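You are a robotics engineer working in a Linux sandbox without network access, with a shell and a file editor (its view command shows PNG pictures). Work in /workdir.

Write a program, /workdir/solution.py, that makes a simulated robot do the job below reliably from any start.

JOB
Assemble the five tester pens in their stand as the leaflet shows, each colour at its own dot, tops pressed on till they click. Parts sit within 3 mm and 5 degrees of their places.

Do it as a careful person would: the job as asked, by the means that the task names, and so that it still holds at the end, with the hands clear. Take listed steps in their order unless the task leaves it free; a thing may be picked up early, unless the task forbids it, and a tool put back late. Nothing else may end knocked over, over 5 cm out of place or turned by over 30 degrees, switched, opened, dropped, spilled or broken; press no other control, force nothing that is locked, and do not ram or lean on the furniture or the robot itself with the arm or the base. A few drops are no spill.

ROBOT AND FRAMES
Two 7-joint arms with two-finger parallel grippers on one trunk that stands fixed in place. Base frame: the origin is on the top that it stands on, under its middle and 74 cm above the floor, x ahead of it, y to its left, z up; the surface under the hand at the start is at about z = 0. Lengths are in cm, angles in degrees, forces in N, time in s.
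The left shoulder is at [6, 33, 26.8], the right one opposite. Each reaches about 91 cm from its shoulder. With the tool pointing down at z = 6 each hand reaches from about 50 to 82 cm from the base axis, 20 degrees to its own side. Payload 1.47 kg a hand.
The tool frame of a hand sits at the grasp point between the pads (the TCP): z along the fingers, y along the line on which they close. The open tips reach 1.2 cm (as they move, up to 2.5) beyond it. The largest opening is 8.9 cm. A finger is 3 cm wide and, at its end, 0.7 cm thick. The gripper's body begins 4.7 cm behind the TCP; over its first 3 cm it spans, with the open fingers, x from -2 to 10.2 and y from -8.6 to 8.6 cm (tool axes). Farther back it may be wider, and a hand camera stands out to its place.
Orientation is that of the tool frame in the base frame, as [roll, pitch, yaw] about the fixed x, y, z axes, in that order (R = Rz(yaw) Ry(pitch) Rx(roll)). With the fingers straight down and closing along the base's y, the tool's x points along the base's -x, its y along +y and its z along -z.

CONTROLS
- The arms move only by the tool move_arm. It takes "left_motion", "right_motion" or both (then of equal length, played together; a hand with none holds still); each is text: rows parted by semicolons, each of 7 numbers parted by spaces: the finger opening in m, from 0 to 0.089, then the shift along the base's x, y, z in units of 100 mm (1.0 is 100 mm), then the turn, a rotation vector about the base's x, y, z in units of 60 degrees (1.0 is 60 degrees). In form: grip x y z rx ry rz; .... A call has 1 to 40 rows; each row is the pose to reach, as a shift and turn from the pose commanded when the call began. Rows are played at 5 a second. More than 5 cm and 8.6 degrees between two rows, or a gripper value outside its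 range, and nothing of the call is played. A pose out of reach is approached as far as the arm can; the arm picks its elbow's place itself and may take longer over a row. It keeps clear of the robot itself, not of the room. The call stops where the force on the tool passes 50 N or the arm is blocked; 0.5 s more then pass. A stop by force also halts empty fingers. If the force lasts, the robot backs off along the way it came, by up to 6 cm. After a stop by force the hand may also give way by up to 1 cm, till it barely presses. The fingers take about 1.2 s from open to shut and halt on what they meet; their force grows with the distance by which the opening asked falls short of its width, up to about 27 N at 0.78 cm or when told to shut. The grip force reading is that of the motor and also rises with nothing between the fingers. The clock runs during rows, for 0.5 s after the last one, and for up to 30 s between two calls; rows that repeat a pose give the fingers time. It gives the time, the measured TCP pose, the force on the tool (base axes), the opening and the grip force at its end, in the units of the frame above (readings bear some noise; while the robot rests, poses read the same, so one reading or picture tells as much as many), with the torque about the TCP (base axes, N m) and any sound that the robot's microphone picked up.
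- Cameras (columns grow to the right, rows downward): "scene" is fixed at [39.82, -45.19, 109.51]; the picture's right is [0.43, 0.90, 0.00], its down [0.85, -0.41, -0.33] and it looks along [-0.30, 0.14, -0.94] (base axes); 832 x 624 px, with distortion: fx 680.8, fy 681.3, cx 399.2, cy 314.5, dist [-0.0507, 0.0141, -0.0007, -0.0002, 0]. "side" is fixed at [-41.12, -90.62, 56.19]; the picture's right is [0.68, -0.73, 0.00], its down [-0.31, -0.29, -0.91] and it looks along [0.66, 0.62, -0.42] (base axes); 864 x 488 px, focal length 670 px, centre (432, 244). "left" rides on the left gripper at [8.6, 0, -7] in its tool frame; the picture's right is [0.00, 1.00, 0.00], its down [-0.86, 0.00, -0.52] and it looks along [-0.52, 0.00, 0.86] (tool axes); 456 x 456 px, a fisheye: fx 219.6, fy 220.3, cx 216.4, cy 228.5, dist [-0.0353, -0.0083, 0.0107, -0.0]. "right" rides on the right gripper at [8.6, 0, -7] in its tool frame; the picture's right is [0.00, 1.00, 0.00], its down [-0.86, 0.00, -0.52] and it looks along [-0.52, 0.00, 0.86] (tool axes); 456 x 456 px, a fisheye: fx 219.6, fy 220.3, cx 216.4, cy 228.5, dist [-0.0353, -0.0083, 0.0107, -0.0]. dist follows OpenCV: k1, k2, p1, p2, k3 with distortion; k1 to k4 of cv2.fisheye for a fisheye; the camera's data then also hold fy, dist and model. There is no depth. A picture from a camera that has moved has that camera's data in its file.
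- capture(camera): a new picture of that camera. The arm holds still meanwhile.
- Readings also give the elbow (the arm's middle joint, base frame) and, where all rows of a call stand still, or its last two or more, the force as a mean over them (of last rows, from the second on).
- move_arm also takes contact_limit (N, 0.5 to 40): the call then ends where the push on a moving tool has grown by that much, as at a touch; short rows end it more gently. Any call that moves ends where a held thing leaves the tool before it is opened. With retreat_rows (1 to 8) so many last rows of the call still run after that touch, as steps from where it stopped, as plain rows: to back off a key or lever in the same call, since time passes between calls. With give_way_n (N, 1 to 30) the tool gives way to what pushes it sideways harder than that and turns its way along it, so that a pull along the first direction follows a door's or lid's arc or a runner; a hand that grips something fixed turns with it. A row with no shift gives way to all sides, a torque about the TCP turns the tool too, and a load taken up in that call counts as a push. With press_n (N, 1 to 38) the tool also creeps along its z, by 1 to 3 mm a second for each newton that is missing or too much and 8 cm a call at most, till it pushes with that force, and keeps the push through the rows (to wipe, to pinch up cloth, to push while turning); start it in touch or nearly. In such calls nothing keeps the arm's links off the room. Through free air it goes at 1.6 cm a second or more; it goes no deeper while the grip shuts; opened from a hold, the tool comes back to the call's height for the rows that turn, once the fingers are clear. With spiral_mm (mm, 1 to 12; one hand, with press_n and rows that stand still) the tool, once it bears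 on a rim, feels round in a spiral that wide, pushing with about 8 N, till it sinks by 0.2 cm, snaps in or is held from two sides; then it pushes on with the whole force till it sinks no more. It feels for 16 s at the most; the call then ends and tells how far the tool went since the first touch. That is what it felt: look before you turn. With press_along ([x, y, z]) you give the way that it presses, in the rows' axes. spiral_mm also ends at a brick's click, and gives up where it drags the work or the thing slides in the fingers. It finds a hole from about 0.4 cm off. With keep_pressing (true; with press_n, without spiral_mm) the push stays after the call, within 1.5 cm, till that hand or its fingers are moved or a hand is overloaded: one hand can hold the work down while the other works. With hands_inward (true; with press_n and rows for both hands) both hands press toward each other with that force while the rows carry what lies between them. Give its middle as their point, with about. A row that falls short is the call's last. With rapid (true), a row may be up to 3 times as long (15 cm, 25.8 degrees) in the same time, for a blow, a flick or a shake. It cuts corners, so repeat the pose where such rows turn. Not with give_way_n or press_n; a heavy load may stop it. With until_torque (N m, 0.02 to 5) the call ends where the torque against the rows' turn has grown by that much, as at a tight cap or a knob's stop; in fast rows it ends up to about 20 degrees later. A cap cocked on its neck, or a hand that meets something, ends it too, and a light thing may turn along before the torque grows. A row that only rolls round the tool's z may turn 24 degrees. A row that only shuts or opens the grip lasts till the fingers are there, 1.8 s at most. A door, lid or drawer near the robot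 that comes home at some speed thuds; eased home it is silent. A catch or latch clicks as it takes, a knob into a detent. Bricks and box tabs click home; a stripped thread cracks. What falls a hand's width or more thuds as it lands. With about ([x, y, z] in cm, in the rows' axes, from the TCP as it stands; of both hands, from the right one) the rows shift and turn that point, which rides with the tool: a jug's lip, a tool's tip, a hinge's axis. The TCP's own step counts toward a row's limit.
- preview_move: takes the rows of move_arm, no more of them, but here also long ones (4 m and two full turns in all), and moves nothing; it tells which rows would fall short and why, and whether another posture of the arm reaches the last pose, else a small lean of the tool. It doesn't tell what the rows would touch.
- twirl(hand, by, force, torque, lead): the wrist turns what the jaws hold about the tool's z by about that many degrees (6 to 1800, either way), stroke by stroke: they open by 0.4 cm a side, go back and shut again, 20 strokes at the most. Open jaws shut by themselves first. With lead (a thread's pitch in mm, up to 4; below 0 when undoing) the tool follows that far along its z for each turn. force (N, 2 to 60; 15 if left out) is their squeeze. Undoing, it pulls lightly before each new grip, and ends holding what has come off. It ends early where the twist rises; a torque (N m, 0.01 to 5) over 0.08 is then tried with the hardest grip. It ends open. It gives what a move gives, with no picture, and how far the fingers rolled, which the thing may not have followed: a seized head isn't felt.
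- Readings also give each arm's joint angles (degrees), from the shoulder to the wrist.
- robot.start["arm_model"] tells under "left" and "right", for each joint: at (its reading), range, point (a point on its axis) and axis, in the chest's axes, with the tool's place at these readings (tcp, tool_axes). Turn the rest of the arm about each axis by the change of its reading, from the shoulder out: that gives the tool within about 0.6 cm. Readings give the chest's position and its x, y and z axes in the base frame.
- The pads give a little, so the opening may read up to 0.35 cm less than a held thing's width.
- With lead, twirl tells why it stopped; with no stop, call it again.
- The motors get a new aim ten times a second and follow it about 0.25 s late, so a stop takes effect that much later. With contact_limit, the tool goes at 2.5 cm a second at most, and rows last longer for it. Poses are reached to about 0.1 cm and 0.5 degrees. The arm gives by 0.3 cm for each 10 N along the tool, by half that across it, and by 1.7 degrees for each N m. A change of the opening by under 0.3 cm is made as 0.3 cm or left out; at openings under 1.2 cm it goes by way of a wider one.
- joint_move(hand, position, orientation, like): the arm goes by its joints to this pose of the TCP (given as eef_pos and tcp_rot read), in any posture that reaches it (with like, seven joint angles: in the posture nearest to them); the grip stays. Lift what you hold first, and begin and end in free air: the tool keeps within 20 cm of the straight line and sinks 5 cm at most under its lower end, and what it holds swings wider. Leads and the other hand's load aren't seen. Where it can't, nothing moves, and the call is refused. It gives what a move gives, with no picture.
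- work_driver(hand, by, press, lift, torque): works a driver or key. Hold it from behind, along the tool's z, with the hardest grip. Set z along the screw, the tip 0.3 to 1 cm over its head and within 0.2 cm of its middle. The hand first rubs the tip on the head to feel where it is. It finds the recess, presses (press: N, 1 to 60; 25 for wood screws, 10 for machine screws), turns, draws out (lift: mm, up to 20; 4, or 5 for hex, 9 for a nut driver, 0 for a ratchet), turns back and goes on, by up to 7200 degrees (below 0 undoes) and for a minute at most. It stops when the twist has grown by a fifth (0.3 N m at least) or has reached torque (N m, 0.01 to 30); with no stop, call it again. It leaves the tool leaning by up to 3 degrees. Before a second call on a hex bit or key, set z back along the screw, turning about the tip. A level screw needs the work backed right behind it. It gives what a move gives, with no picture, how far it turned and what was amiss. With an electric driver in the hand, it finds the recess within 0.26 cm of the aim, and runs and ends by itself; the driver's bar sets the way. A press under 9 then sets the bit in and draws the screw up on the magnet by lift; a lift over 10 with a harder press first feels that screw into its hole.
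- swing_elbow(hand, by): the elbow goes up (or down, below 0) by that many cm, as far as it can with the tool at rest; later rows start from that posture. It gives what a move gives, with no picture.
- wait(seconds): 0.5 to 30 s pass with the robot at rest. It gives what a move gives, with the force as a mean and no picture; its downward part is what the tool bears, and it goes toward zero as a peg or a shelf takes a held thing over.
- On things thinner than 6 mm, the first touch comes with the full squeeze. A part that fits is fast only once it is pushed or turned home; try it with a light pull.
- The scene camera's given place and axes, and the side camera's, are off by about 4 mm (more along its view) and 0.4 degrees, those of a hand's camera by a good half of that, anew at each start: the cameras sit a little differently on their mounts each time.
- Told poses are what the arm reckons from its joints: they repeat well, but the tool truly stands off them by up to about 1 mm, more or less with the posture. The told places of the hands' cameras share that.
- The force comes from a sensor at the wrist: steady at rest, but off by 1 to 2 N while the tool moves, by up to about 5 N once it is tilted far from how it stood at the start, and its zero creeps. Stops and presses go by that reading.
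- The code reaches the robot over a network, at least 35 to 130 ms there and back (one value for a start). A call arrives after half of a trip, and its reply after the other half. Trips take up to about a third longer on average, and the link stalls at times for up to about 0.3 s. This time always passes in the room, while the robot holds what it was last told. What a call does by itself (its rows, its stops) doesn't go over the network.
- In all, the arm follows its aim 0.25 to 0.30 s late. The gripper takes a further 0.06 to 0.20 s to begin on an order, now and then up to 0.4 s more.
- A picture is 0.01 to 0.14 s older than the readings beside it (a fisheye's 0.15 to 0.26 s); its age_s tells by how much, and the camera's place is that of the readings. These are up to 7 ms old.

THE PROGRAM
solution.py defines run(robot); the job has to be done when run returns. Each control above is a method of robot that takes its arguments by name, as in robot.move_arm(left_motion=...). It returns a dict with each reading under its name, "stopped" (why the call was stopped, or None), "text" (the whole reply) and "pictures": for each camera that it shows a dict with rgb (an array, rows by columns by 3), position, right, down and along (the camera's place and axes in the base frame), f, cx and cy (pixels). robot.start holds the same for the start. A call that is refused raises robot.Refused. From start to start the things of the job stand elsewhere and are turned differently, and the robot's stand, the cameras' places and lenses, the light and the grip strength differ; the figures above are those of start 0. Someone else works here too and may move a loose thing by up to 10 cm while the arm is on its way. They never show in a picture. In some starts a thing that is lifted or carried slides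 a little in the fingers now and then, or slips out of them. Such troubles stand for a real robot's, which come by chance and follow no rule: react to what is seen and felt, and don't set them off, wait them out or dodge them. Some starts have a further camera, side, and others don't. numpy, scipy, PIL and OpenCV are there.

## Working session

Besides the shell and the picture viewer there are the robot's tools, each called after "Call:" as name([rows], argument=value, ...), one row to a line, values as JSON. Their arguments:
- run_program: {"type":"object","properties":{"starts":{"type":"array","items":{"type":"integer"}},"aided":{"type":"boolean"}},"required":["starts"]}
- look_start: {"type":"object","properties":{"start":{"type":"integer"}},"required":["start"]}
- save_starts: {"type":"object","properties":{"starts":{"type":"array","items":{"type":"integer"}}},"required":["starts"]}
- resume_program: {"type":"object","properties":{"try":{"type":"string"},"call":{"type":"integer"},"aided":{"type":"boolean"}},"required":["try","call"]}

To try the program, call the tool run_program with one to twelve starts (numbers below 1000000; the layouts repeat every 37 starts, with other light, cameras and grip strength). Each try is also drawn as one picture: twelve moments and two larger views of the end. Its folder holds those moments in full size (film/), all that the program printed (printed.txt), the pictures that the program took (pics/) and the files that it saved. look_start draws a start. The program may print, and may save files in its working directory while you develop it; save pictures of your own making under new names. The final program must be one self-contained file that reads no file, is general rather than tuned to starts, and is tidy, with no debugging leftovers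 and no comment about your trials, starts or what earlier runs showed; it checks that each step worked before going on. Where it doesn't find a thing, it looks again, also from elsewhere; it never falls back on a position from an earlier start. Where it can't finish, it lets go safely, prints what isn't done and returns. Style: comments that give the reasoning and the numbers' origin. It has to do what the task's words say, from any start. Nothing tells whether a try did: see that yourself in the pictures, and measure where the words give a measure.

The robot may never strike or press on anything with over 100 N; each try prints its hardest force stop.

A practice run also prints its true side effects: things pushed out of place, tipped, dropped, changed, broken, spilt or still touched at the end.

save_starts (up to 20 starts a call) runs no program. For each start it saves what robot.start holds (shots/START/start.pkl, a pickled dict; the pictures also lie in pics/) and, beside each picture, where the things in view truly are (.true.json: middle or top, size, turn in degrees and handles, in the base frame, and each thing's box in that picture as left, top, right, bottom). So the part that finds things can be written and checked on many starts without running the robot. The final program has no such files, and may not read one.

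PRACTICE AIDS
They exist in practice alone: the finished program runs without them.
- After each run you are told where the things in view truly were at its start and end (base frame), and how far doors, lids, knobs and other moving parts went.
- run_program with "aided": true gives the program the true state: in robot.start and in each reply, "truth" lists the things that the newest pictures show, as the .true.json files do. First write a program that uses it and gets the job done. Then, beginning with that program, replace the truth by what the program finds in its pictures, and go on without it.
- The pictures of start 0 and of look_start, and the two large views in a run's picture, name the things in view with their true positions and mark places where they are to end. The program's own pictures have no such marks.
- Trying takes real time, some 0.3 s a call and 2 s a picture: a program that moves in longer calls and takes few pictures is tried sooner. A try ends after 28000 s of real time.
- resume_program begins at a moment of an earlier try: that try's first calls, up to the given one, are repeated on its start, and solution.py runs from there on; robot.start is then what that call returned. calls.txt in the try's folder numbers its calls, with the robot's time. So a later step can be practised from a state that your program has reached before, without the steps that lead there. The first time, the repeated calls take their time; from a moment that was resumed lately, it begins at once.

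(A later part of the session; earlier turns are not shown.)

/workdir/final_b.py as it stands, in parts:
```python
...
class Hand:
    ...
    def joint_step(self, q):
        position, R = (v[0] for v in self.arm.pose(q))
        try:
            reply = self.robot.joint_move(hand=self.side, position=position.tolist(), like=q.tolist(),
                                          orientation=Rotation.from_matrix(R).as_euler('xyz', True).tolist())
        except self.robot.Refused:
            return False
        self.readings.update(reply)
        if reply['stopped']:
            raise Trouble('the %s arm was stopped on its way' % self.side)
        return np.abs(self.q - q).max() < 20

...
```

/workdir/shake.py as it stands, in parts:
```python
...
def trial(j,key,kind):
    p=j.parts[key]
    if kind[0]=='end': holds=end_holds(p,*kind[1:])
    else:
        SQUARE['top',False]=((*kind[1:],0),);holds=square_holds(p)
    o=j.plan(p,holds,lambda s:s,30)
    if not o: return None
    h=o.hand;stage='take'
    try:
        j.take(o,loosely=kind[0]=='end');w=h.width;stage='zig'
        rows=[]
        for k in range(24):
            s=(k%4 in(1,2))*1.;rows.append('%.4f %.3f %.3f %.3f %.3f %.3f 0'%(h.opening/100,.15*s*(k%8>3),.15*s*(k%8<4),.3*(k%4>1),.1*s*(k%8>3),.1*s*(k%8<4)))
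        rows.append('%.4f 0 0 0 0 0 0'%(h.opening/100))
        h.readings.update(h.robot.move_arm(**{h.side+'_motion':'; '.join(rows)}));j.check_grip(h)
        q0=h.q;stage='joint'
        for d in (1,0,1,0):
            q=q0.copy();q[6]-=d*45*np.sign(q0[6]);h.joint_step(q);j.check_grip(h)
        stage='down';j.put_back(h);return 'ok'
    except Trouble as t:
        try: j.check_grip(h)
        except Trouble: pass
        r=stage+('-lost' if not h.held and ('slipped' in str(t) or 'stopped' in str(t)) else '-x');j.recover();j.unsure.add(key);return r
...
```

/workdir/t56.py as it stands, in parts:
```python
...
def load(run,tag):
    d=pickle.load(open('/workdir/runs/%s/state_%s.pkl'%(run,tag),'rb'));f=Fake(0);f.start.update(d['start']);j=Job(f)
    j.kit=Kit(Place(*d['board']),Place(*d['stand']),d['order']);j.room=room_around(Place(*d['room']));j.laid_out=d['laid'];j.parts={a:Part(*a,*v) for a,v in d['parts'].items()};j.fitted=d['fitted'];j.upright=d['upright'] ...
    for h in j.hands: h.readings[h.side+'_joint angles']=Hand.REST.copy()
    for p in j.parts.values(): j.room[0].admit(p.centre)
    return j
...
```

Call:
run_program(starts=[624,625,626,627,628,629,630,631,632,633,634,635], aided=false)

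```text
start 624: the program ran to its end; ended at 1329 s after 789 calls; force stops 0; side effects: none; picture: runs/089_start624/film.png
truly, at the start (base frame, cm): black pen barrel middle [21.9, 27.4, 2.7], turned -90.0 degrees; bare black refill middle [25.5, -16.4, 6.6], turned -90.0 degrees; blue pen barrel middle [21.9, 40.0, 2.7], turned -90.0 degrees; bare blue refill middle [25.5, -28.8, 6.6], turned -90.0 degrees; red pen barrel middle [21.9, 31.6, 2.7], turned -90.0 degrees; bare red refill middle [25.5, -20.4, 6.6], turned -90.0 degrees; green pen barrel middle [21.9, 23.2, 2.7], turned -90.0 degrees; bare green refill middle [25.5, -12.2, 6.6], turned -90.0 degrees; orange pen barrel middle [21.9, 35.8, 2.7], turned -90.0 degrees; bare orange refill middle [25.5, -24.7, 6.6], turned -90.0 degrees; black pen top middle [21.5, -20.1, 1.5], turned -45.0 degrees; blue pen top middle [22.2, -23.1, 1.5], turned -38.0 degrees; red pen top middle [15.0, -25.0, 1.5], turned -15.0 degrees; green pen top middle [17.6, -12.1, 3.5], turned -90.0 degrees; orange pen top middle [17.6, -16.3, 3.5], turned -90.0 degrees; tester pen leaflet middle [49.4, 2.7, 13.3], turned -91.0 degrees
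truly, at the end (base frame, cm): black pen barrel middle [23.2, 13.9, 7.4], turned 115.0 degrees; bare black refill middle [23.3, 13.9, 6.9], turned -76.0 degrees; blue pen barrel middle [23.4, 9.6, 7.4], turned 117.0 degrees; bare blue refill middle [23.5, 9.6, 6.9], turned -75.0 degrees; red pen barrel middle [23.6, 5.5, 7.4], turned 116.0 degrees; bare red refill middle [23.6, 5.4, 6.9], turned -75.0 degrees; green pen barrel middle [23.8, 1.3, 7.4], turned 115.0 degrees; bare green refill middle [23.8, 1.2, 6.9], turned -86.0 degrees; orange pen barrel middle [23.9, -2.9, 7.4], turned 160.0 degrees; bare orange refill middle [23.9, -2.9, 6.9], turned -77.0 degrees; black pen top middle [23.2, 13.9, 14.3], turned 174.0 degrees; blue pen top middle [23.4, 9.6, 14.3], turned 121.0 degrees; red pen top middle [23.6, 5.5, 14.3], turned 119.0 degrees; green pen top middle [23.8, 1.3, 14.3], turned -75.0 degrees; orange pen top middle [23.9, -2.9, 14.3], turned -68.0 degrees
solution.py:427: UserWarning: Gimbal lock detected. Setting third angle to zero since it is not possible to uniquely determine all angles.
  if all(self.joint_step(q) for q in legs):
All five pens are assembled.

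start 625: the program ran to its end; ended at 3219 s after 1976 calls; force stops 0; side effects: none; picture: runs/089_start625/film.png
truly, at the start (base frame, cm): black pen barrel middle [21.9, 2.4, 2.7], turned -90.0 degrees; bare black refill middle [25.5, -41.4, 6.6], turned -90.0 degrees; blue pen barrel middle [21.9, 15.0, 2.7], turned -90.0 degrees; bare blue refill middle [25.5, -53.8, 6.6], turned -90.0 degrees; red pen barrel middle [21.9, 6.6, 2.7], turned -90.0 degrees; bare red refill middle [25.5, -45.4, 6.6], turned -90.0 degrees; green pen barrel middle [21.9, -1.8, 2.7], turned -90.0 degrees; bare green refill middle [25.5, -37.2, 6.6], turned -90.0 degrees; orange pen barrel middle [21.9, 10.8, 2.7], turned -90.0 degrees; bare orange refill middle [25.5, -49.7, 6.6], turned -90.0 degrees; black pen top middle [20.9, -49.6, 1.5], turned 26.0 degrees; blue pen top middle [22.9, -51.1, 1.5], turned -2.0 degrees; red pen top middle [23.5, -61.8, 0.6], turned -107.0 degrees; green pen top middle [18.0, -33.3, 1.5], turned 46.0 degrees; orange pen top middle [14.6, -41.0, 1.5], turned -30.0 degrees; tester pen leaflet middle [45.5, -11.8, 13.3], turned -93.0 degrees
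truly, at the end (base frame, cm): black pen barrel middle [24.1, -11.0, 7.4], turned 162.0 degrees; bare black refill middle [24.1, -11.1, 6.9], turned -52.0 degrees; blue pen barrel middle [24.6, -15.4, 7.4], turned 123.0 degrees; bare blue refill middle [24.5, -15.4, 6.9], turned 0.0 degrees; red pen barrel middle [24.9, -19.5, 7.4], turned 113.0 degrees; bare red refill middle [24.9, -19.4, 6.9], turned -10.0 degrees; green pen barrel middle [25.2, -23.8, 7.4], turned 117.0 degrees; bare green refill middle [25.3, -23.8, 6.9], turned -97.0 degrees; orange pen barrel middle [25.5, -27.9, 7.4], turned 117.0 degrees; bare orange refill middle [25.6, -27.9, 6.9], turned -97.0 degrees; black pen top middle [24.1, -11.0, 14.3], turned 97.0 degrees; blue pen top middle [24.6, -15.4, 14.3], turned -69.0 degrees; red pen top middle [24.9, -19.5, 14.3], turned 21.0 degrees; green pen top middle [25.2, -23.8, 14.3], turned 168.0 degrees; orange pen top middle [25.5, -27.9, 14.3], turned -102.0 degrees
Setback: the orange refill found no way in
Setback: the stand has moved
Setback: the stand has moved
Setback: the stand has moved
Setback: the right arm was stopped on its way
Setback: the red top slipped from the fingers
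All five pens are assembled.

start 626: the program ran to its end; ended at 1102 s after 629 calls; force stops 0; side effects: none; picture: runs/089_start626/film.png
truly, at the start (base frame, cm): black pen barrel middle [21.9, 7.4, 2.7], turned -90.0 degrees; bare black refill middle [25.5, -36.3, 6.6], turned -90.0 degrees; blue pen barrel middle [21.9, 20.0, 2.7], turned -90.0 degrees; bare blue refill middle [25.5, -48.8, 6.6], turned -90.0 degrees; red pen barrel middle [21.9, 11.6, 2.7], turned -90.0 degrees; bare red refill middle [25.5, -40.4, 6.6], turned -90.0 degrees; green pen barrel middle [21.9, 3.2, 2.7], turned -90.0 degrees; bare green refill middle [25.5, -32.1, 6.6], turned -90.0 degrees; orange pen barrel middle [21.9, 15.8, 2.7], turned -90.0 degrees; bare orange refill middle [25.5, -44.6, 6.6], turned -90.0 degrees; black pen top middle [17.6, -40.5, 3.5], turned -90.0 degrees; blue pen top middle [22.6, -47.1, 1.5], turned -24.0 degrees; red pen top middle [14.9, -52.8, 1.5], turned 52.0 degrees; green pen top middle [17.6, -32.1, 3.5], turned -90.0 degrees; orange pen top middle [17.6, -36.3, 3.5], turned -90.0 degrees; sign post middle [9.8, -86.7, 7.0], turned -90.0 degrees
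truly, at the end (base frame, cm): black pen barrel middle [21.6, -6.1, 7.4], turned 111.0 degrees; bare black refill middle [21.6, -6.1, 6.9], turned -13.0 degrees; blue pen barrel middle [21.5, -10.4, 7.4], turned -157.0 degrees; bare blue refill middle [21.6, -10.4, 6.9], turned -63.0 degrees; red pen barrel middle [21.6, -14.6, 7.4], turned 114.0 degrees; bare red refill middle [21.6, -14.6, 6.9], turned -55.0 degrees; green pen barrel middle [21.6, -18.6, 7.4], turned 158.0 degrees; bare green refill middle [21.5, -18.6, 6.9], turned -65.0 degrees; orange pen barrel middle [21.6, -22.9, 7.4], turned 113.0 degrees; bare orange refill middle [21.6, -23.0, 6.9], turned -26.0 degrees; black pen top middle [21.6, -6.1, 14.3], turned -165.0 degrees; blue pen top middle [21.5, -10.4, 14.3], turned -146.0 degrees; red pen top middle [21.6, -14.6, 14.3], turned -153.0 degrees; green pen top middle [21.6, -18.6, 14.3], turned -114.0 degrees; orange pen top middle [21.6, -22.9, 14.3], turned -111.0 degrees
Setback: the fingers met something on their way down
All five pens are assembled.

start 627: the program ran to its end; ended at 1141 s after 667 calls; force stops 0; side effects: none; picture: runs/089_start627/film.png
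truly, at the start (base frame, cm): black pen barrel middle [21.9, 27.4, 2.7], turned -90.0 degrees; bare black refill middle [25.5, -16.3, 6.6], turned -90.0 degrees; blue pen barrel middle [21.9, 40.0, 2.7], turned -90.0 degrees; bare blue refill middle [25.5, -28.8, 6.6], turned -90.0 degrees; red pen barrel middle [21.9, 31.6, 2.7], turned -90.0 degrees; bare red refill middle [25.5, -20.4, 6.6], turned -90.0 degrees; green pen barrel middle [21.9, 23.2, 2.7], turned -90.0 degrees; bare green refill middle [25.5, -12.1, 6.6], turned -90.0 degrees; orange pen barrel middle [21.9, 35.8, 2.7], turned -90.0 degrees; bare orange refill middle [25.5, -24.6, 6.6], turned -90.0 degrees; black pen top middle [21.2, -22.9, 1.5], turned 88.0 degrees; blue pen top middle [17.6, -24.7, 3.5], turned -90.0 degrees; red pen top middle [22.8, -26.9, 1.5], turned -3.0 degrees; green pen top middle [17.6, -12.1, 3.5], turned -90.0 degrees; orange pen top middle [14.9, -14.8, 1.5], turned 3.0 degrees; tester pen leaflet middle [46.7, 11.2, 13.3], turned -89.0 degrees
truly, at the end (base frame, cm): black pen barrel middle [21.6, 13.9, 7.4], turned 115.0 degrees; bare black refill middle [21.6, 14.0, 6.9], turned -96.0 degrees; blue pen barrel middle [21.6, 9.7, 7.4], turned 124.0 degrees; bare blue refill middle [21.6, 9.6, 6.9], turned -78.0 degrees; red pen barrel middle [21.6, 5.5, 7.4], turned 112.0 degrees; bare red refill middle [21.7, 5.5, 6.9], turned -83.0 degrees; green pen barrel middle [21.6, 1.4, 7.4], turned 108.0 degrees; bare green refill middle [21.6, 1.4, 6.9], turned -85.0 degrees; orange pen barrel middle [21.7, -2.9, 7.4], turned 116.0 degrees; bare orange refill middle [21.7, -2.8, 6.9], turned -91.0 degrees; black pen top middle [21.6, 13.9, 14.3], turned -176.0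 degrees; blue pen top middle [21.6, 9.7, 14.3], turned -66.0 degrees; red pen top middle [21.6, 5.5, 14.3], turned 150.0 degrees; green pen top middle [21.6, 1.4, 14.3], turned -180.0 degrees; orange pen top middle [21.7, -2.9, 14.3], turned -48.0 degrees
Setback: the fingers met something on their way down
All five pens are assembled.

start 628: the program ran to its end; ended at 1774 s after 1029 calls; force stops 0; side effects: none; picture: runs/089_start628/film.png
truly, at the start (base frame, cm): black pen barrel middle [26.9, 7.4, 2.7], turned -90.0 degrees; bare black refill middle [30.5, -36.4, 6.6], turned -90.0 degrees; blue pen barrel middle [26.9, 20.0, 2.7], turned -90.0 degrees; bare blue refill middle [30.5, -48.8, 6.6], turned -90.0 degrees; red pen barrel middle [26.9, 11.6, 2.7], turned -90.0 degrees; bare red refill middle [30.5, -40.4, 6.6], turned -90.0 degrees; green pen barrel middle [26.9, 3.2, 2.7], turned -90.0 degrees; bare green refill middle [30.5, -32.2, 6.6], turned -90.0 degrees; orange pen barrel middle [26.9, 15.8, 2.7], turned -90.0 degrees; bare orange refill middle [30.5, -44.7, 6.6], turned -90.0 degrees; black pen top middle [25.7, -41.0, 1.5], turned -1.0 degrees; blue pen top middle [19.8, -48.0, 1.5], turned -15.0 degrees; red pen top middle [26.8, -54.8, 0.6], turned 157.0 degrees; green pen top middle [22.6, -32.1, 3.5], turned -90.0 degrees; orange pen top middle [19.7, -35.9, 1.5], turned -15.0 degrees; tester pen leaflet middle [52.1, -19.7, 13.3], turned -88.0 degrees
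truly, at the end (base frame, cm): black pen barrel middle [28.3, -6.7, 7.4], turned -153.0 degrees; bare black refill middle [28.3, -6.7, 6.9], turned -52.0 degrees; blue pen barrel middle [28.5, -10.9, 7.4], turned -155.0 degrees; bare blue refill middle [28.5, -10.8, 6.9], turned 171.0 degrees; red pen barrel middle [28.8, -15.1, 7.4], turned -108.0 degrees; bare red refill middle [28.7, -15.1, 6.9], turned -49.0 degrees; green pen barrel middle [29.0, -19.1, 7.4], turned -110.0 degrees; bare green refill middle [29.0, -19.1, 6.9], turned -55.0 degrees; orange pen barrel middle [29.3, -23.4, 7.4], turned 116.0 degrees; bare orange refill middle [29.3, -23.4, 6.9], turned -31.0 degrees; black pen top middle [28.3, -6.7, 14.3], turned 127.0 degrees; blue pen top middle [28.5, -10.9, 14.3], turned -163.0 degrees; red pen top middle [28.8, -15.1, 14.3], turned 162.0 degrees; green pen top middle [29.0, -19.1, 14.3], turned -57.0 degrees; orange pen top middle [29.3, -23.4, 14.3], turned -169.0 degrees
Setback: the blue top found no way in
Setback: the pens do not show plainly
All five pens are assembled.

start 629: the program ran to its end; ended at 1870 s after 1045 calls; force stops 0; side effects: none; picture: runs/089_start629/film.png
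truly, at the start (base frame, cm): black pen barrel middle [21.9, 7.4, 2.7], turned -90.0 degrees; bare black refill middle [25.5, -36.4, 6.6], turned -90.0 degrees; blue pen barrel middle [21.9, 20.0, 2.7], turned -90.0 degrees; bare blue refill middle [25.5, -48.8, 6.6], turned -90.0 degrees; red pen barrel middle [21.9, 11.6, 2.7], turned -90.0 degrees; bare red refill middle [25.5, -40.4, 6.6], turned -90.0 degrees; green pen barrel middle [21.9, 3.2, 2.7], turned -90.0 degrees; bare green refill middle [25.5, -32.2, 6.6], turned -90.0 degrees; orange pen barrel middle [21.9, 15.8, 2.7], turned -90.0 degrees; bare orange refill middle [25.5, -44.7, 6.6], turned -90.0 degrees; black pen top middle [22.9, -38.9, 1.5], turned 17.0 degrees; blue pen top middle [22.9, -48.0, 1.5], turned -16.0 degrees; red pen top middle [26.1, -54.4, 0.8], turned -112.0 degrees; green pen top middle [18.4, -26.7, 1.5], turned 93.0 degrees; orange pen top middle [21.0, -28.6, 1.5], turned 160.0 degrees; sign post middle [9.8, -86.7, 7.0], turned -90.0 degrees
truly, at the end (base frame, cm): black pen barrel middle [23.3, -6.1, 7.4], turned 116.0 degrees; bare black refill middle [23.3, -6.1, 6.9], turned -31.0 degrees; blue pen barrel middle [23.5, -10.3, 7.4], turned 122.0 degrees; bare blue refill middle [23.5, -10.3, 6.9], turned -24.0 degrees; red pen barrel middle [23.9, -14.5, 7.4], turned 117.0 degrees; bare red refill middle [23.9, -14.5, 6.9], turned -55.0 degrees; green pen barrel middle [24.0, -18.8, 7.4], turned 126.0 degrees; bare green refill middle [24.0, -18.8, 6.9], turned -65.0 degrees; orange pen barrel middle [24.3, -22.9, 7.4], turned 116.0 degrees; bare orange refill middle [24.2, -22.9, 6.9], turned -30.0 degrees; black pen top middle [23.3, -6.1, 14.3], turned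 92.0 degrees; blue pen top middle [23.5, -10.3, 14.3], turned 148.0 degrees; red pen top middle [23.9, -14.5, 14.3], turned -88.0 degrees; green pen top middle [24.0, -18.8, 14.3], turned 124.0 degrees; orange pen top middle [24.3, -22.9, 14.3], turned -122.0 degrees
truly, parts that move: door lever turns from 0 (shut) to 40 (open) degrees: -0 at the start, -0 to -0 on the way, -0 at the end
Setback: the fingers closed to 0.0 cm on the red top
Setback: the right arm was stopped on its way
Setback: the red top slipped from the fingers
Setback: no hand gets to the stand with the blue top
Setback: the left arm was stopped on its way
Setback: the green top slipped from the fingers
All five pens are assembled.

start 630: the program ran to its end; ended at 1080 s after 655 calls; force stops 0; side effects: none; picture: runs/089_start630/film.png
truly, at the start (base frame, cm): black pen barrel middle [31.9, 17.4, 2.7], turned -90.0 degrees; bare black refill middle [35.5, -26.4, 6.6], turned -90.0 degrees; blue pen barrel middle [31.9, 30.0, 2.7], turned -90.0 degrees; bare blue refill middle [35.5, -38.8, 6.6], turned -90.0 degrees; red pen barrel middle [31.9, 21.6, 2.7], turned -90.0 degrees; bare red refill middle [35.5, -30.4, 6.6], turned -90.0 degrees; green pen barrel middle [31.9, 13.2, 2.7], turned -90.0 degrees; bare green refill middle [35.5, -22.2, 6.6], turned -90.0 degrees; orange pen barrel middle [31.9, 25.8, 2.7], turned -90.0 degrees; bare orange refill middle [35.5, -34.7, 6.6], turned -90.0 degrees; black pen top middle [27.6, -30.5, 3.5], turned -90.0 degrees; blue pen top middle [31.9, -32.9, 1.5], turned 69.0 degrees; red pen top middle [24.6, -39.7, 1.5], turned -24.0 degrees; green pen top middle [27.6, -22.1, 3.5], turned -90.0 degrees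; orange pen top middle [27.6, -26.3, 3.5], turned -90.0 degrees; tester pen leaflet middle [57.9, 4.9, 13.3], turned -85.0 degrees
truly, at the end (base frame, cm): black pen barrel middle [31.6, 3.9, 7.4], turned -111.0 degrees; bare black refill middle [31.6, 3.9, 6.9], turned -78.0 degrees; blue pen barrel middle [31.7, -0.3, 7.4], turned -111.0 degrees; bare blue refill middle [31.7, -0.4, 6.9], turned -100.0 degrees; red pen barrel middle [31.6, -4.5, 7.4], turned -107.0 degrees; bare red refill middle [31.6, -4.6, 6.9], turned -50.0 degrees; green pen barrel middle [31.7, -8.7, 7.4], turned -111.0 degrees; bare green refill middle [31.7, -8.8, 6.9], turned -55.0 degrees; orange pen barrel middle [31.6, -12.8, 7.4], turned 114.0 degrees; bare orange refill middle [31.6, -12.9, 6.9], turned -27.0 degrees; black pen top middle [31.6, 3.9, 14.3], turned -57.0 degrees; blue pen top middle [31.7, -0.3, 14.3], turned 166.0 degrees; red pen top middle [31.6, -4.5, 14.3], turned 86.0 degrees; green pen top middle [31.7, -8.7, 14.3], turned -36.0 degrees; orange pen top middle [31.6, -12.8, 14.3], turned -39.0 degrees
Setback: the fingers met something on their way down
Setback: the fingers met something on their way down
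Setback: the fingers met something on their way down
All five pens are assembled.

start 631: the program ran to its end; ended at 1264 s after 780 calls; force stops 0; side effects: none; picture: runs/089_start631/film.png
truly, at the start (base frame, cm): black pen barrel middle [21.9, 27.4, 2.7], turned -90.0 degrees; bare black refill middle [25.5, -16.3, 6.6], turned -90.0 degrees; blue pen barrel middle [21.9, 40.0, 2.7], turned -90.0 degrees; bare blue refill middle [25.5, -28.8, 6.6], turned -90.0 degrees; red pen barrel middle [21.9, 31.6, 2.7], turned -90.0 degrees; bare red refill middle [25.5, -20.4, 6.6], turned -90.0 degrees; green pen barrel middle [21.9, 23.2, 2.7], turned -90.0 degrees; bare green refill middle [25.5, -12.1, 6.6], turned -90.0 degrees; orange pen barrel middle [21.9, 35.8, 2.7], turned -90.0 degrees; bare orange refill middle [25.5, -24.6, 6.6], turned -90.0 degrees; black pen top middle [14.5, -22.5, 1.5], turned -143.0 degrees; blue pen top middle [22.4, -24.1, 1.5], turned -42.0 degrees; red pen top middle [20.2, -30.8, 1.5], turned -5.0 degrees; green pen top middle [17.6, -12.1, 3.5], turned -90.0 degrees; orange pen top middle [17.6, -16.3, 3.5], turned -90.0 degrees; tester pen leaflet middle [44.4, 4.3, 13.3], turned -94.0 degrees
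truly, at the end (base frame, cm): black pen barrel middle [23.3, 13.8, 7.4], turned 160.0 degrees; bare black refill middle [23.3, 13.8, 6.9], turned -76.0 degrees; blue pen barrel middle [23.5, 9.7, 7.4], turned 114.0 degrees; bare blue refill middle [23.5, 9.6, 6.9], turned -100.0 degrees; red pen barrel middle [23.6, 5.5, 7.4], turned 117.0 degrees; bare red refill middle [23.6, 5.5, 6.9], turned -96.0 degrees; green pen barrel middle [23.8, 1.2, 7.4], turned 160.0 degrees; bare green refill middle [23.8, 1.2, 6.9], turned -98.0 degrees; orange pen barrel middle [24.0, -3.0, 7.4], turned 116.0 degrees; bare orange refill middle [24.0, -3.0, 6.9], turned 15.0 degrees; black pen top middle [23.3, 13.8, 14.3], turned -46.0 degrees; blue pen top middle [23.5, 9.7, 14.3], turned 33.0 degrees; red pen top middle [23.6, 5.5, 14.3], turned 175.0 degrees; green pen top middle [23.8, 1.2, 14.3], turned -89.0 degrees; orange pen top middle [24.0, -3.0, 14.3], turned -161.0 degrees
All five pens are assembled.

start 632: the program ran to its end; ended at 1041 s after 617 calls; force stops 0; side effects: none; picture: runs/089_start632/film.png
truly, at the start (base frame, cm): black pen barrel middle [31.9, 7.4, 2.7], turned -90.0 degrees; bare black refill middle [35.5, -36.4, 6.6], turned -90.0 degrees; blue pen barrel middle [31.9, 20.0, 2.7], turned -90.0 degrees; bare blue refill middle [35.5, -48.8, 6.6], turned -90.0 degrees; red pen barrel middle [31.9, 11.6, 2.7], turned -90.0 degrees; bare red refill middle [35.5, -40.4, 6.6], turned -90.0 degrees; green pen barrel middle [31.9, 3.2, 2.7], turned -90.0 degrees; bare green refill middle [35.5, -32.2, 6.6], turned -90.0 degrees; orange pen barrel middle [31.9, 15.8, 2.7], turned -90.0 degrees; bare orange refill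 middle [35.5, -44.7, 6.6], turned -90.0 degrees; black pen top middle [31.0, -39.2, 1.5], turned -39.0 degrees; blue pen top middle [24.6, -49.4, 1.5], turned -28.0 degrees; red pen top middle [27.8, -54.4, 0.8], turned -119.0 degrees; green pen top middle [25.1, -29.5, 1.5], turned 160.0 degrees; orange pen top middle [27.6, -36.3, 3.5], turned -90.0 degrees; pen tester stand middle [30.8, -14.5, 3.4], turned -90.0 degrees
truly, at the end (base frame, cm): black pen barrel middle [31.7, -6.2, 7.4], turned -110.0 degrees; bare black refill middle [31.7, -6.1, 6.9], turned -34.0 degrees; blue pen barrel middle [31.6, -10.3, 7.4], turned -113.0 degrees; bare blue refill middle [31.7, -10.3, 6.9], turned -34.0 degrees; red pen barrel middle [31.7, -14.6, 7.4], turned -114.0 degrees; bare red refill middle [31.7, -14.6, 6.9], turned -50.0 degrees; green pen barrel middle [31.6, -18.7, 7.4], turned -113.0 degrees; bare green refill middle [31.6, -18.7, 6.9], turned -77.0 degrees; orange pen barrel middle [31.6, -23.0, 7.4], turned -158.0 degrees; bare orange refill middle [31.6, -23.0, 6.9], turned -174.0 degrees; black pen top middle [31.7, -6.2, 14.3], turned -167.0 degrees; blue pen top middle [31.6, -10.3, 14.3], turned 166.0 degrees; red pen top middle [31.7, -14.6, 14.3], turned -176.0 degrees; green pen top middle [31.6, -18.7, 14.3], turned 151.0 degrees; orange pen top middle [31.6, -22.9, 14.3], turned -84.0 degrees
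All five pens are assembled.

start 633: the program ran to its end; ended at 1013 s after 596 calls; force stops 0; side effects: none; picture: runs/089_start633/film.png
truly, at the start (base frame, cm): black pen barrel middle [31.9, 27.4, 2.7], turned -90.0 degrees; bare black refill middle [35.5, -16.4, 6.6], turned -90.0 degrees; blue pen barrel middle [31.9, 40.0, 2.7], turned -90.0 degrees; bare blue refill middle [35.5, -28.8, 6.6], turned -90.0 degrees; red pen barrel middle [31.9, 31.6, 2.7], turned -90.0 degrees; bare red refill middle [35.5, -20.4, 6.6], turned -90.0 degrees; green pen barrel middle [31.9, 23.2, 2.7], turned -90.0 degrees; bare green refill middle [35.5, -12.2, 6.6], turned -90.0 degrees; orange pen barrel middle [31.9, 35.8, 2.7], turned -90.0 degrees; bare orange refill middle [35.5, -24.7, 6.6], turned -90.0 degrees; black pen top middle [27.6, -20.5, 3.5], turned -90.0 degrees; blue pen top middle [24.8, -22.8, 1.5], turned 5.0 degrees; red pen top middle [31.2, -30.5, 1.5], turned -93.0 degrees; green pen top middle [25.4, -9.5, 1.5], turned -73.0 degrees; orange pen top middle [27.6, -16.3, 3.5], turned -90.0 degrees; pen tester stand middle [30.8, 5.5, 3.4], turned -90.0 degrees
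truly, at the end (base frame, cm): black pen barrel middle [31.6, 14.0, 7.4], turned -94.0 degrees; bare black refill middle [31.6, 13.9, 6.9], turned -80.0 degrees; blue pen barrel middle [31.5, 9.8, 7.4], turned -112.0 degrees; bare blue refill middle [31.5, 9.7, 6.9], turned -101.0 degrees; red pen barrel middle [31.5, 5.5, 7.4], turned -79.0 degrees; bare red refill middle [31.5, 5.5, 6.9], turned -77.0 degrees; green pen barrel middle [31.6, 1.3, 7.4], turned -114.0 degrees; bare green refill middle [31.6, 1.3, 6.9], turned -83.0 degrees; orange pen barrel middle [31.7, -2.9, 7.4], turned -69.0 degrees; bare orange refill middle [31.7, -2.8, 6.9], turned -80.0 degrees; black pen top middle [31.6, 14.0, 14.3], turned -120.0 degrees; blue pen top middle [31.5, 9.8, 14.3], turned 176.0 degrees; red pen top middle [31.5, 5.5, 14.3], turned -160.0 degrees; green pen top middle [31.6, 1.3, 14.3], turned -164.0 degrees; orange pen top middle [31.7, -2.9, 14.3], turned -33.0 degrees
solution.py:427: UserWarning: Gimbal lock detected. Setting third angle to zero since it is not possible to uniquely determine all angles.
  if all(self.joint_step(q) for q in legs):
All five pens are assembled.

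start 634: the program ran to its end; ended at 1371 s after 808 calls; force stops 0; side effects: none; picture: runs/089_start634/film.png
truly, at the start (base frame, cm): black pen barrel middle [26.9, 7.4, 2.7], turned -90.0 degrees; bare black refill middle [30.5, -36.4, 6.6], turned -90.0 degrees; blue pen barrel middle [26.9, 20.0, 2.7], turned -90.0 degrees; bare blue refill middle [30.5, -48.8, 6.6], turned -90.0 degrees; red pen barrel middle [26.9, 11.6, 2.7], turned -90.0 degrees; bare red refill middle [30.5, -40.4, 6.6], turned -90.0 degrees; green pen barrel middle [26.9, 3.2, 2.7], turned -90.0 degrees; bare green refill middle [30.5, -32.2, 6.6], turned -90.0 degrees; orange pen barrel middle [26.9, 15.8, 2.7], turned -90.0 degrees; bare orange refill middle [30.5, -44.7, 6.6], turned -90.0 degrees; black pen top middle [26.2, -40.4, 1.5], turned 57.0 degrees; blue pen top middle [20.0, -45.5, 1.5], turned -14.0 degrees; red pen top middle [32.1, -51.7, 1.5], turned 92.0 degrees; green pen top middle [19.6, -30.2, 1.5], turned 26.0 degrees; orange pen top middle [19.8, -36.7, 1.5], turned 14.0 degrees; blue letter tile middle [8.8, -83.9, 4.1], turned -90.0 degrees
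truly, at the end (base frame, cm): black pen barrel middle [28.0, -6.1, 7.4], turned -146.0 degrees; bare black refill middle [28.0, -6.1, 6.9], turned -49.0 degrees; blue pen barrel middle [28.3, -10.3, 7.4], turned -155.0 degrees; bare blue refill middle [28.3, -10.3, 6.9], turned -31.0 degrees; red pen barrel middle [28.4, -14.6, 7.4], turned -126.0 degrees; bare red refill middle [28.4, -14.6, 6.9], turned -47.0 degrees; green pen barrel middle [28.7, -18.8, 7.4], turned -110.0 degrees; orange pen barrel middle [28.9, -23.0, 7.4], turned 115.0 degrees; bare orange refill middle [28.9, -23.0, 6.9], turned -31.0 degrees; black pen top middle [28.0, -6.1, 14.3], turned 100.0 degrees; blue pen top middle [28.3, -10.3, 14.3], turned 38.0 degrees; red pen top middle [28.5, -14.6, 14.3], turned 139.0 degrees; green pen top middle [28.7, -18.8, 14.3], turned -76.0 degrees; orange pen top middle [12.9, -29.6, 0.6], turned -19.0 degrees
Setback: the left hand was stopped short
Not known to sit right: orange top

start 635: the program ran to its end; ended at 1046 s after 637 calls; force stops 0; side effects: none; picture: runs/089_start635/film.png
truly, at the start (base frame, cm): black pen barrel middle [31.9, 27.4, 2.7], turned -90.0 degrees; bare black refill middle [35.5, -16.3, 6.6], turned -90.0 degrees; blue pen barrel middle [31.9, 40.0, 2.7], turned -90.0 degrees; bare blue refill middle [35.5, -28.8, 6.6], turned -90.0 degrees; red pen barrel middle [31.9, 31.6, 2.7], turned -90.0 degrees; bare red refill middle [35.5, -20.4, 6.6], turned -90.0 degrees; green pen barrel middle [31.9, 23.2, 2.7], turned -90.0 degrees; bare green refill middle [35.5, -12.1, 6.6], turned -90.0 degrees; orange pen barrel middle [31.9, 35.8, 2.7], turned -90.0 degrees; bare orange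 refill middle [35.5, -24.6, 6.6], turned -90.0 degrees; black pen top middle [31.0, -18.4, 1.5], turned 20.0 degrees; blue pen top middle [32.6, -27.4, 1.5], turned 31.0 degrees; red pen top middle [26.3, -32.3, 1.5], turned 38.0 degrees; green pen top middle [27.6, -12.1, 3.5], turned -90.0 degrees; orange pen top middle [27.6, -16.3, 3.5], turned -90.0 degrees; pen tester stand middle [30.8, 5.5, 3.4], turned -90.0 degrees
truly, at the end (base frame, cm): black pen barrel middle [31.7, 14.0, 7.4], turned -107.0 degrees; bare black refill middle [31.7, 14.0, 6.9], turned -73.0 degrees; blue pen barrel middle [31.8, 9.7, 7.4], turned -88.0 degrees; bare blue refill middle [31.8, 9.7, 6.9], turned -98.0 degrees; red pen barrel middle [31.8, 5.5, 7.4], turned -87.0 degrees; bare red refill middle [31.8, 5.5, 6.9], turned -75.0 degrees; green pen barrel middle [31.8, 1.4, 7.4], turned -112.0 degrees; bare green refill middle [31.8, 1.4, 6.9], turned -78.0 degrees; orange pen barrel middle [31.8, -2.8, 7.4], turned -107.0 degrees; bare orange refill middle [31.8, -2.9, 6.9], turned -76.0 degrees; black pen top middle [31.7, 14.0, 14.3], turned 94.0 degrees; blue pen top middle [31.8, 9.7, 14.3], turned -100.0 degrees; red pen top middle [31.8, 5.5, 14.3], turned -163.0 degrees; green pen top middle [31.8, 1.4, 14.3], turned -50.0 degrees; orange pen top middle [31.8, -2.8, 14.3], turned -51.0 degrees
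All five pens are assembled.
```

```bash
cd /workdir; cp solution.py final_c.py; cp -r src src_089; cat > t132.py <<'P'
import json,numpy as np,glob,sys
run,lo,hi=sys.argv[1],int(sys.argv[2]),int(sys.argv[3])
fs=sorted(glob.glob('/workdir/runs/%s/pics/*.json'%run),key=lambda f:int(f.split('/')[-1].split('_')[0]))
for f in fs:
    b=f.split('/')[-1];n=int(b.split('_')[0])
    if not lo<=n<=hi or 'true' in b or not ('left' in b or 'right' in b): continue
    d=json.load(open(f))
    r,dn,a=(np.array(d[k]) for k in ('right','down','along'))
    z=-0.52*dn+0.86*a;x=-0.86*dn-0.52*a
    print(n,b.split('_')[1][0],np.round(np.array(d['position'])-8.6*x+7*z).astype(int),'%d'%np.degrees(np.arccos(-z[2]/np.linalg.norm(z))),end='; ')
P
python3 t132.py 089_start634 380 2000; cat t100.py
```

```text
383 r [ 27 -15  30] 0; 393 r [ 30 -49  21] 0; 400 r [ 27 -11  30] 0; 411 r [ 30 -36  21] 0; 418 r [27 -6 30] 0; 428 r [ 23 -42  10] 17; 432 r [ 24 -35  10] 17; 435 r [ 32 -58  10] 17; 438 r [ 21 -52  10] 17; 441 r [ 25 -46  10] 17; 445 r [ 20 -30  12] 31; 459 r [ 18 -59   9] 17; 462 r [ 24 -57  11] 29; 473 r [ 27 -21  21] 59; 477 r [ 17 -10  21] 31; 500 r [ 27 -40  12] 0; 513 r [ 22 -57   9] 17; 518 r [ 15 -57  11] 0; 531 r [27 -4 21] 90; 536 r [ 16 -11  21] 33; 563 l [18 -9 21] 29; 567 l [ 21 -16  23] 18; 571 l [ 16 -11  20] 34; 574 l [25 10 16] 17; 577 l [20  5 16] 17; 580 l [ 20 -15  16] 17; 583 l [ 22 -27  16] 17; 586 l [ 26 -35  16] 17; 589 l [ 28 -42  13] 36; 675 l [ 20 -10  21] 28; 679 l [ 29 -41  14] 35; 682 l [ 29 -46  15] 36; 689 r [ 32 -57  10] 17; 692 r [ 21 -52  10] 17; 695 r [ 25 -43  10] 17; 698 r [ 26 -42  13] 23; 701 r [ 25 -44  12] 23; 717 r [ 20 -57  10] 17; 726 r [ 20 -52  12] 45; 745 r [ 26 -10  21] 45; 762 r [ 27 -34  10] 17; 770 r [ 16 -22   7] 35; 773 r [ 13 -20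   9] 40; 778 r [ 19 -37   9] 38; 783 r [ 38 -51  12] 0; 795 r [ 22 -59   9] 17; 800 r [ 28 -58  11] 30; 812 r [ 26 -13  21] 59; 823 r [ 19 -35   8] 31; 827 r [ 13 -20   9] 40; 833 r [ 18 -37   9] 38; 836 r [ 19 -35   8] 31; 840 r [ 13 -21   9] 40; 845 r [ 18 -37   9] 38; 848 r [ 19 -35   8] 31; 854 r [ 12 -20   8] 43; 859 r [ 18 -37   9] 38; 863 r [ 26 -15  24] 17; 866 r [ 30 -14  24] 11; 869 r [ 31 -17  23] 17; import sys,glob,cv2,numpy as np
run=sys.argv[1];ims=[]
for n in sys.argv[2:]:
    f=glob.glob('runs/%s/pics/%03d_*.png'%(run,int(n)))[0]
    im=cv2.imread(f);cv2.putText(im,n,(5,20),0,.7,(0,255,255),2);ims.append(im)
while len(ims)%3: ims.append(np.zeros_like(ims[0]))
cv2.imwrite('v/a.png',np.vstack([np.hstack(ims[i:i+3]) for i in range(0,len(ims),3)]))
```

```bash
cd /workdir; python3 t100.py 089_start634 445 459 500 574 583 586 762 770 773
```

```text
(no output)
```

View /workdir/v/a.png

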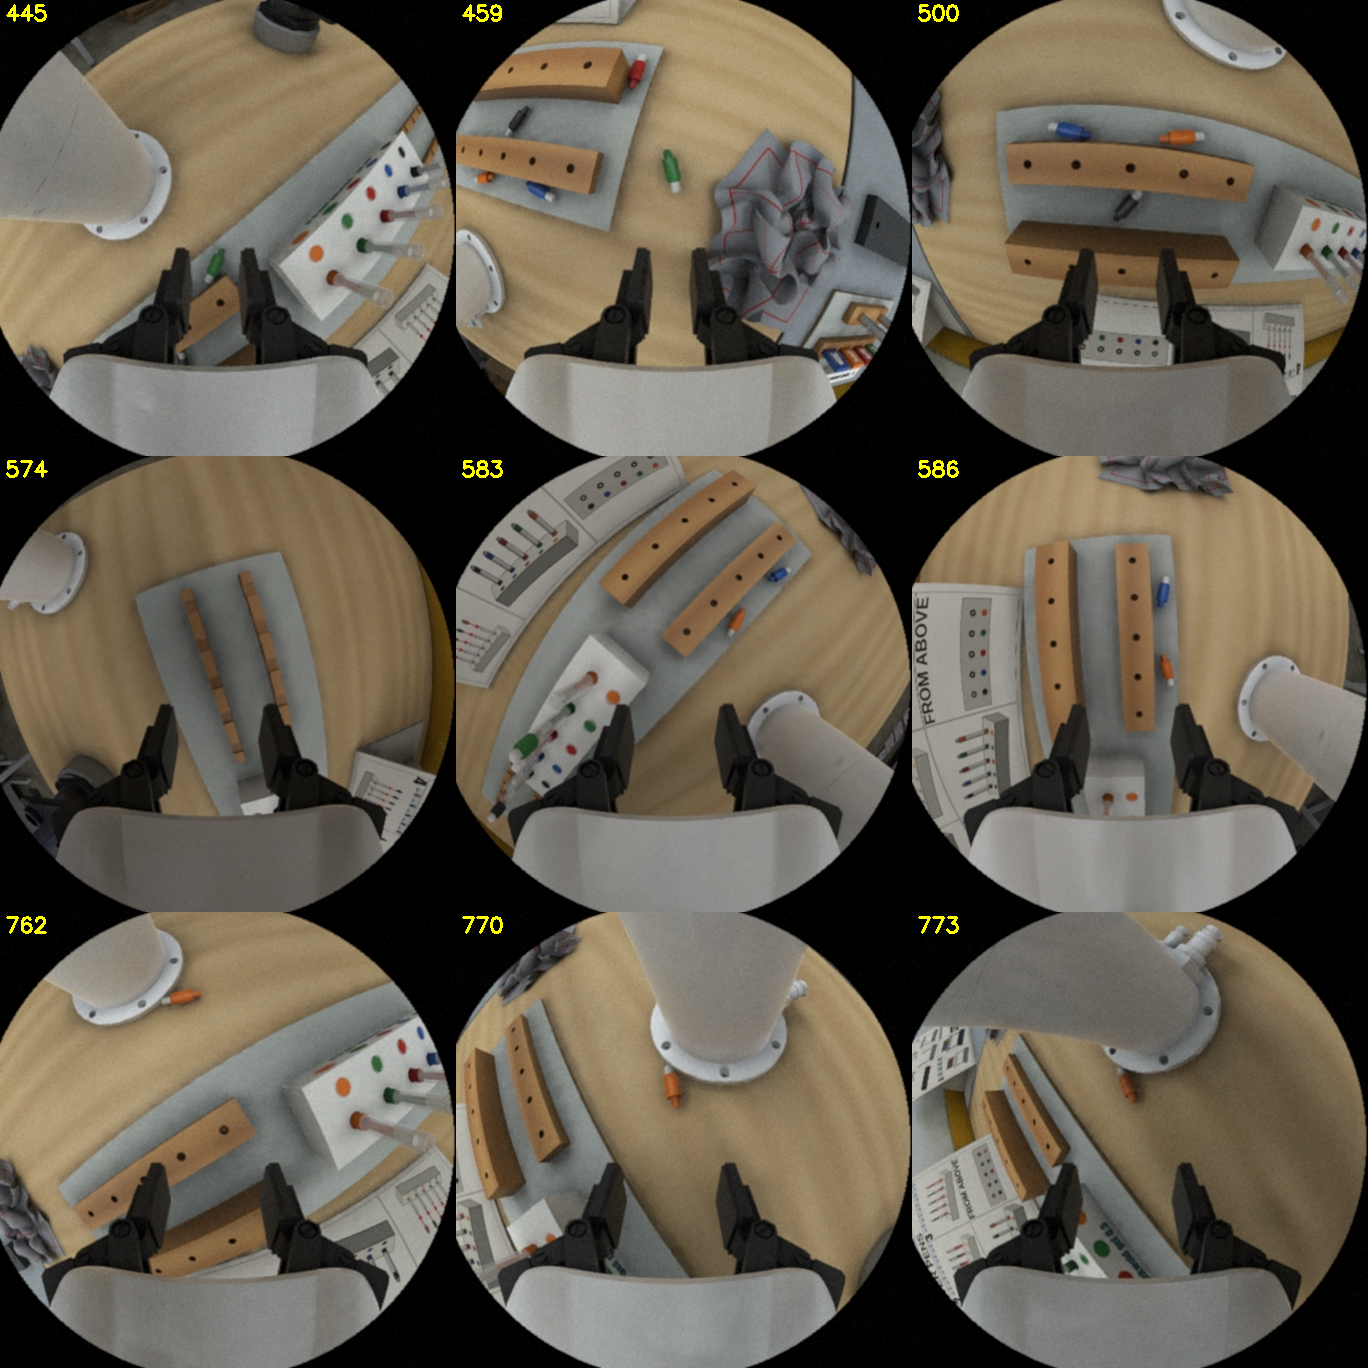

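```bash
cd /workdir; python3 t100.py 089_start634 589 675 679 682 692 695 698 701 717; awk '$1>=545 && $1<=660 {printf "%s %s;", $1,$4}' runs/089_start634/calls.txt | sed 's/joint_move/j/g; s/move_arm/m/g; s/capture/CAP/g; s/wait/w/g'
```

```text
545 j;546 j;547 m;548 m;549 m;550 m;551 m;552 m;553 j;554 j;555 m;556 m;557 m;558 m;559 m;560 m;561 j;562 m;563 m;564 m;565 m;566 m;567 m;568 m;569 j;570 j;571 j;572 j;573 j;574 m;575 m;576 m;577 m;578 m;579 m;580 j;581 j;582 j;583 m;584 m;585 m;586 m;587 m;588 m;589 j;590 j;591 j;592 m;593 m;594 m;595 m;596 m;597 m;598 j;599 j;600 m;601 m;602 m;603 m;604 m;605 m;606 j;607 j;608 j;609 m;610 m;611 m;612 m;613 m;614 j;615 j;616 w;617 CAP;618 j;619 j;620 w;621 CAP;622 j;623 w;624 CAP;625 j;626 j;627 j;628 j;629 j;630 w;631 CAP;632 j;633 w;634 CAP;635 j;636 w;637 CAP;638 j;639 w;640 CAP;641 j;642 w;643 CAP;644 m;645 j;646 j;647 m;648 m;649 m;650 m;651 m;652 m;653 m;654 m;655 j;656 j;657 w;658 CAP;659 m;660 j;
```

View /workdir/v/a.png

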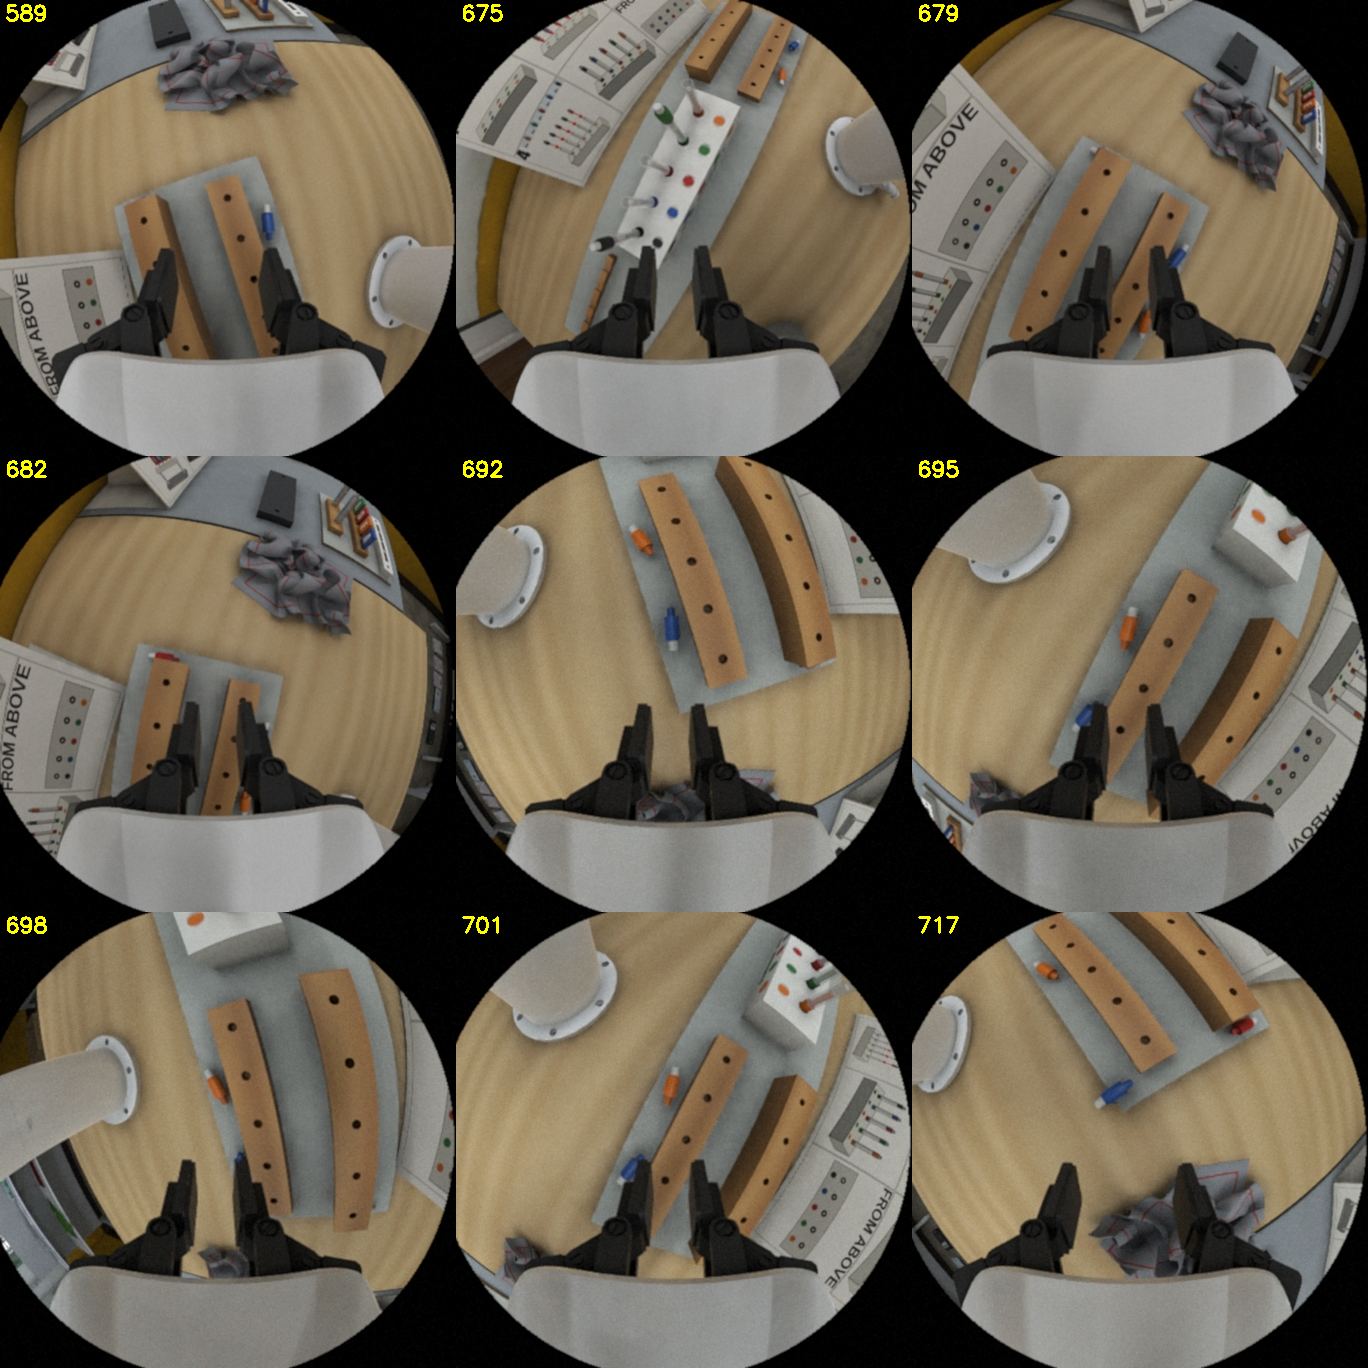

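```bash
cd /workdir; awk '$1>=655 && $1<=725 {printf "%s %s;", $1,$4}' runs/089_start634/calls.txt | sed 's/joint_move/j/g; s/move_arm/m/g; s/capture/CAP/g; s/wait/w/g'; echo; ls runs/089_start634/film; python3 t100.py 089_start634 726 745 762; grep -n "^26 " o0_old.txt o0.txt o1.txt; python3 -c "print(634%37)"; grep "^5 " o1_old.txt
```

```text
655 j;656 j;657 w;658 CAP;659 m;660 j;661 j;662 j;663 j;664 j;665 j;666 w;667 CAP;668 m;669 m;670 m;671 m;672 m;673 m;674 j;675 j;676 j;677 j;678 j;679 j;680 j;681 j;682 j;683 j;684 w;685 CAP;686 m;687 m;688 m;689 m;690 m;691 m;692 m;693 j;694 j;695 m;696 m;697 m;698 m;699 m;700 j;701 w;702 CAP;703 j;704 j;705 j;706 j;707 j;708 w;709 CAP;710 j;711 w;712 CAP;713 j;714 j;715 j;716 w;717 CAP;718 m;719 j;720 j;721 w;722 CAP;723 m;724 m;725 m;
00_0s.png
01_50s.png
02_96s.png
03_148s.png
04_233s.png
05_323s.png
06_496s.png
07_646s.png
08_796s.png
09_983s.png
10_1150s.png
11_1371s.png
o0_old.txt:14:26 red:S0.5/3 ora:L3.1/5>3  11s
5
5 ora:Le4.9/8>3 gre:L<2.7/6>4 red:Le1.3/3>4 blu:Le5.4/7>2 bla:L1.7/5>3  30s
```

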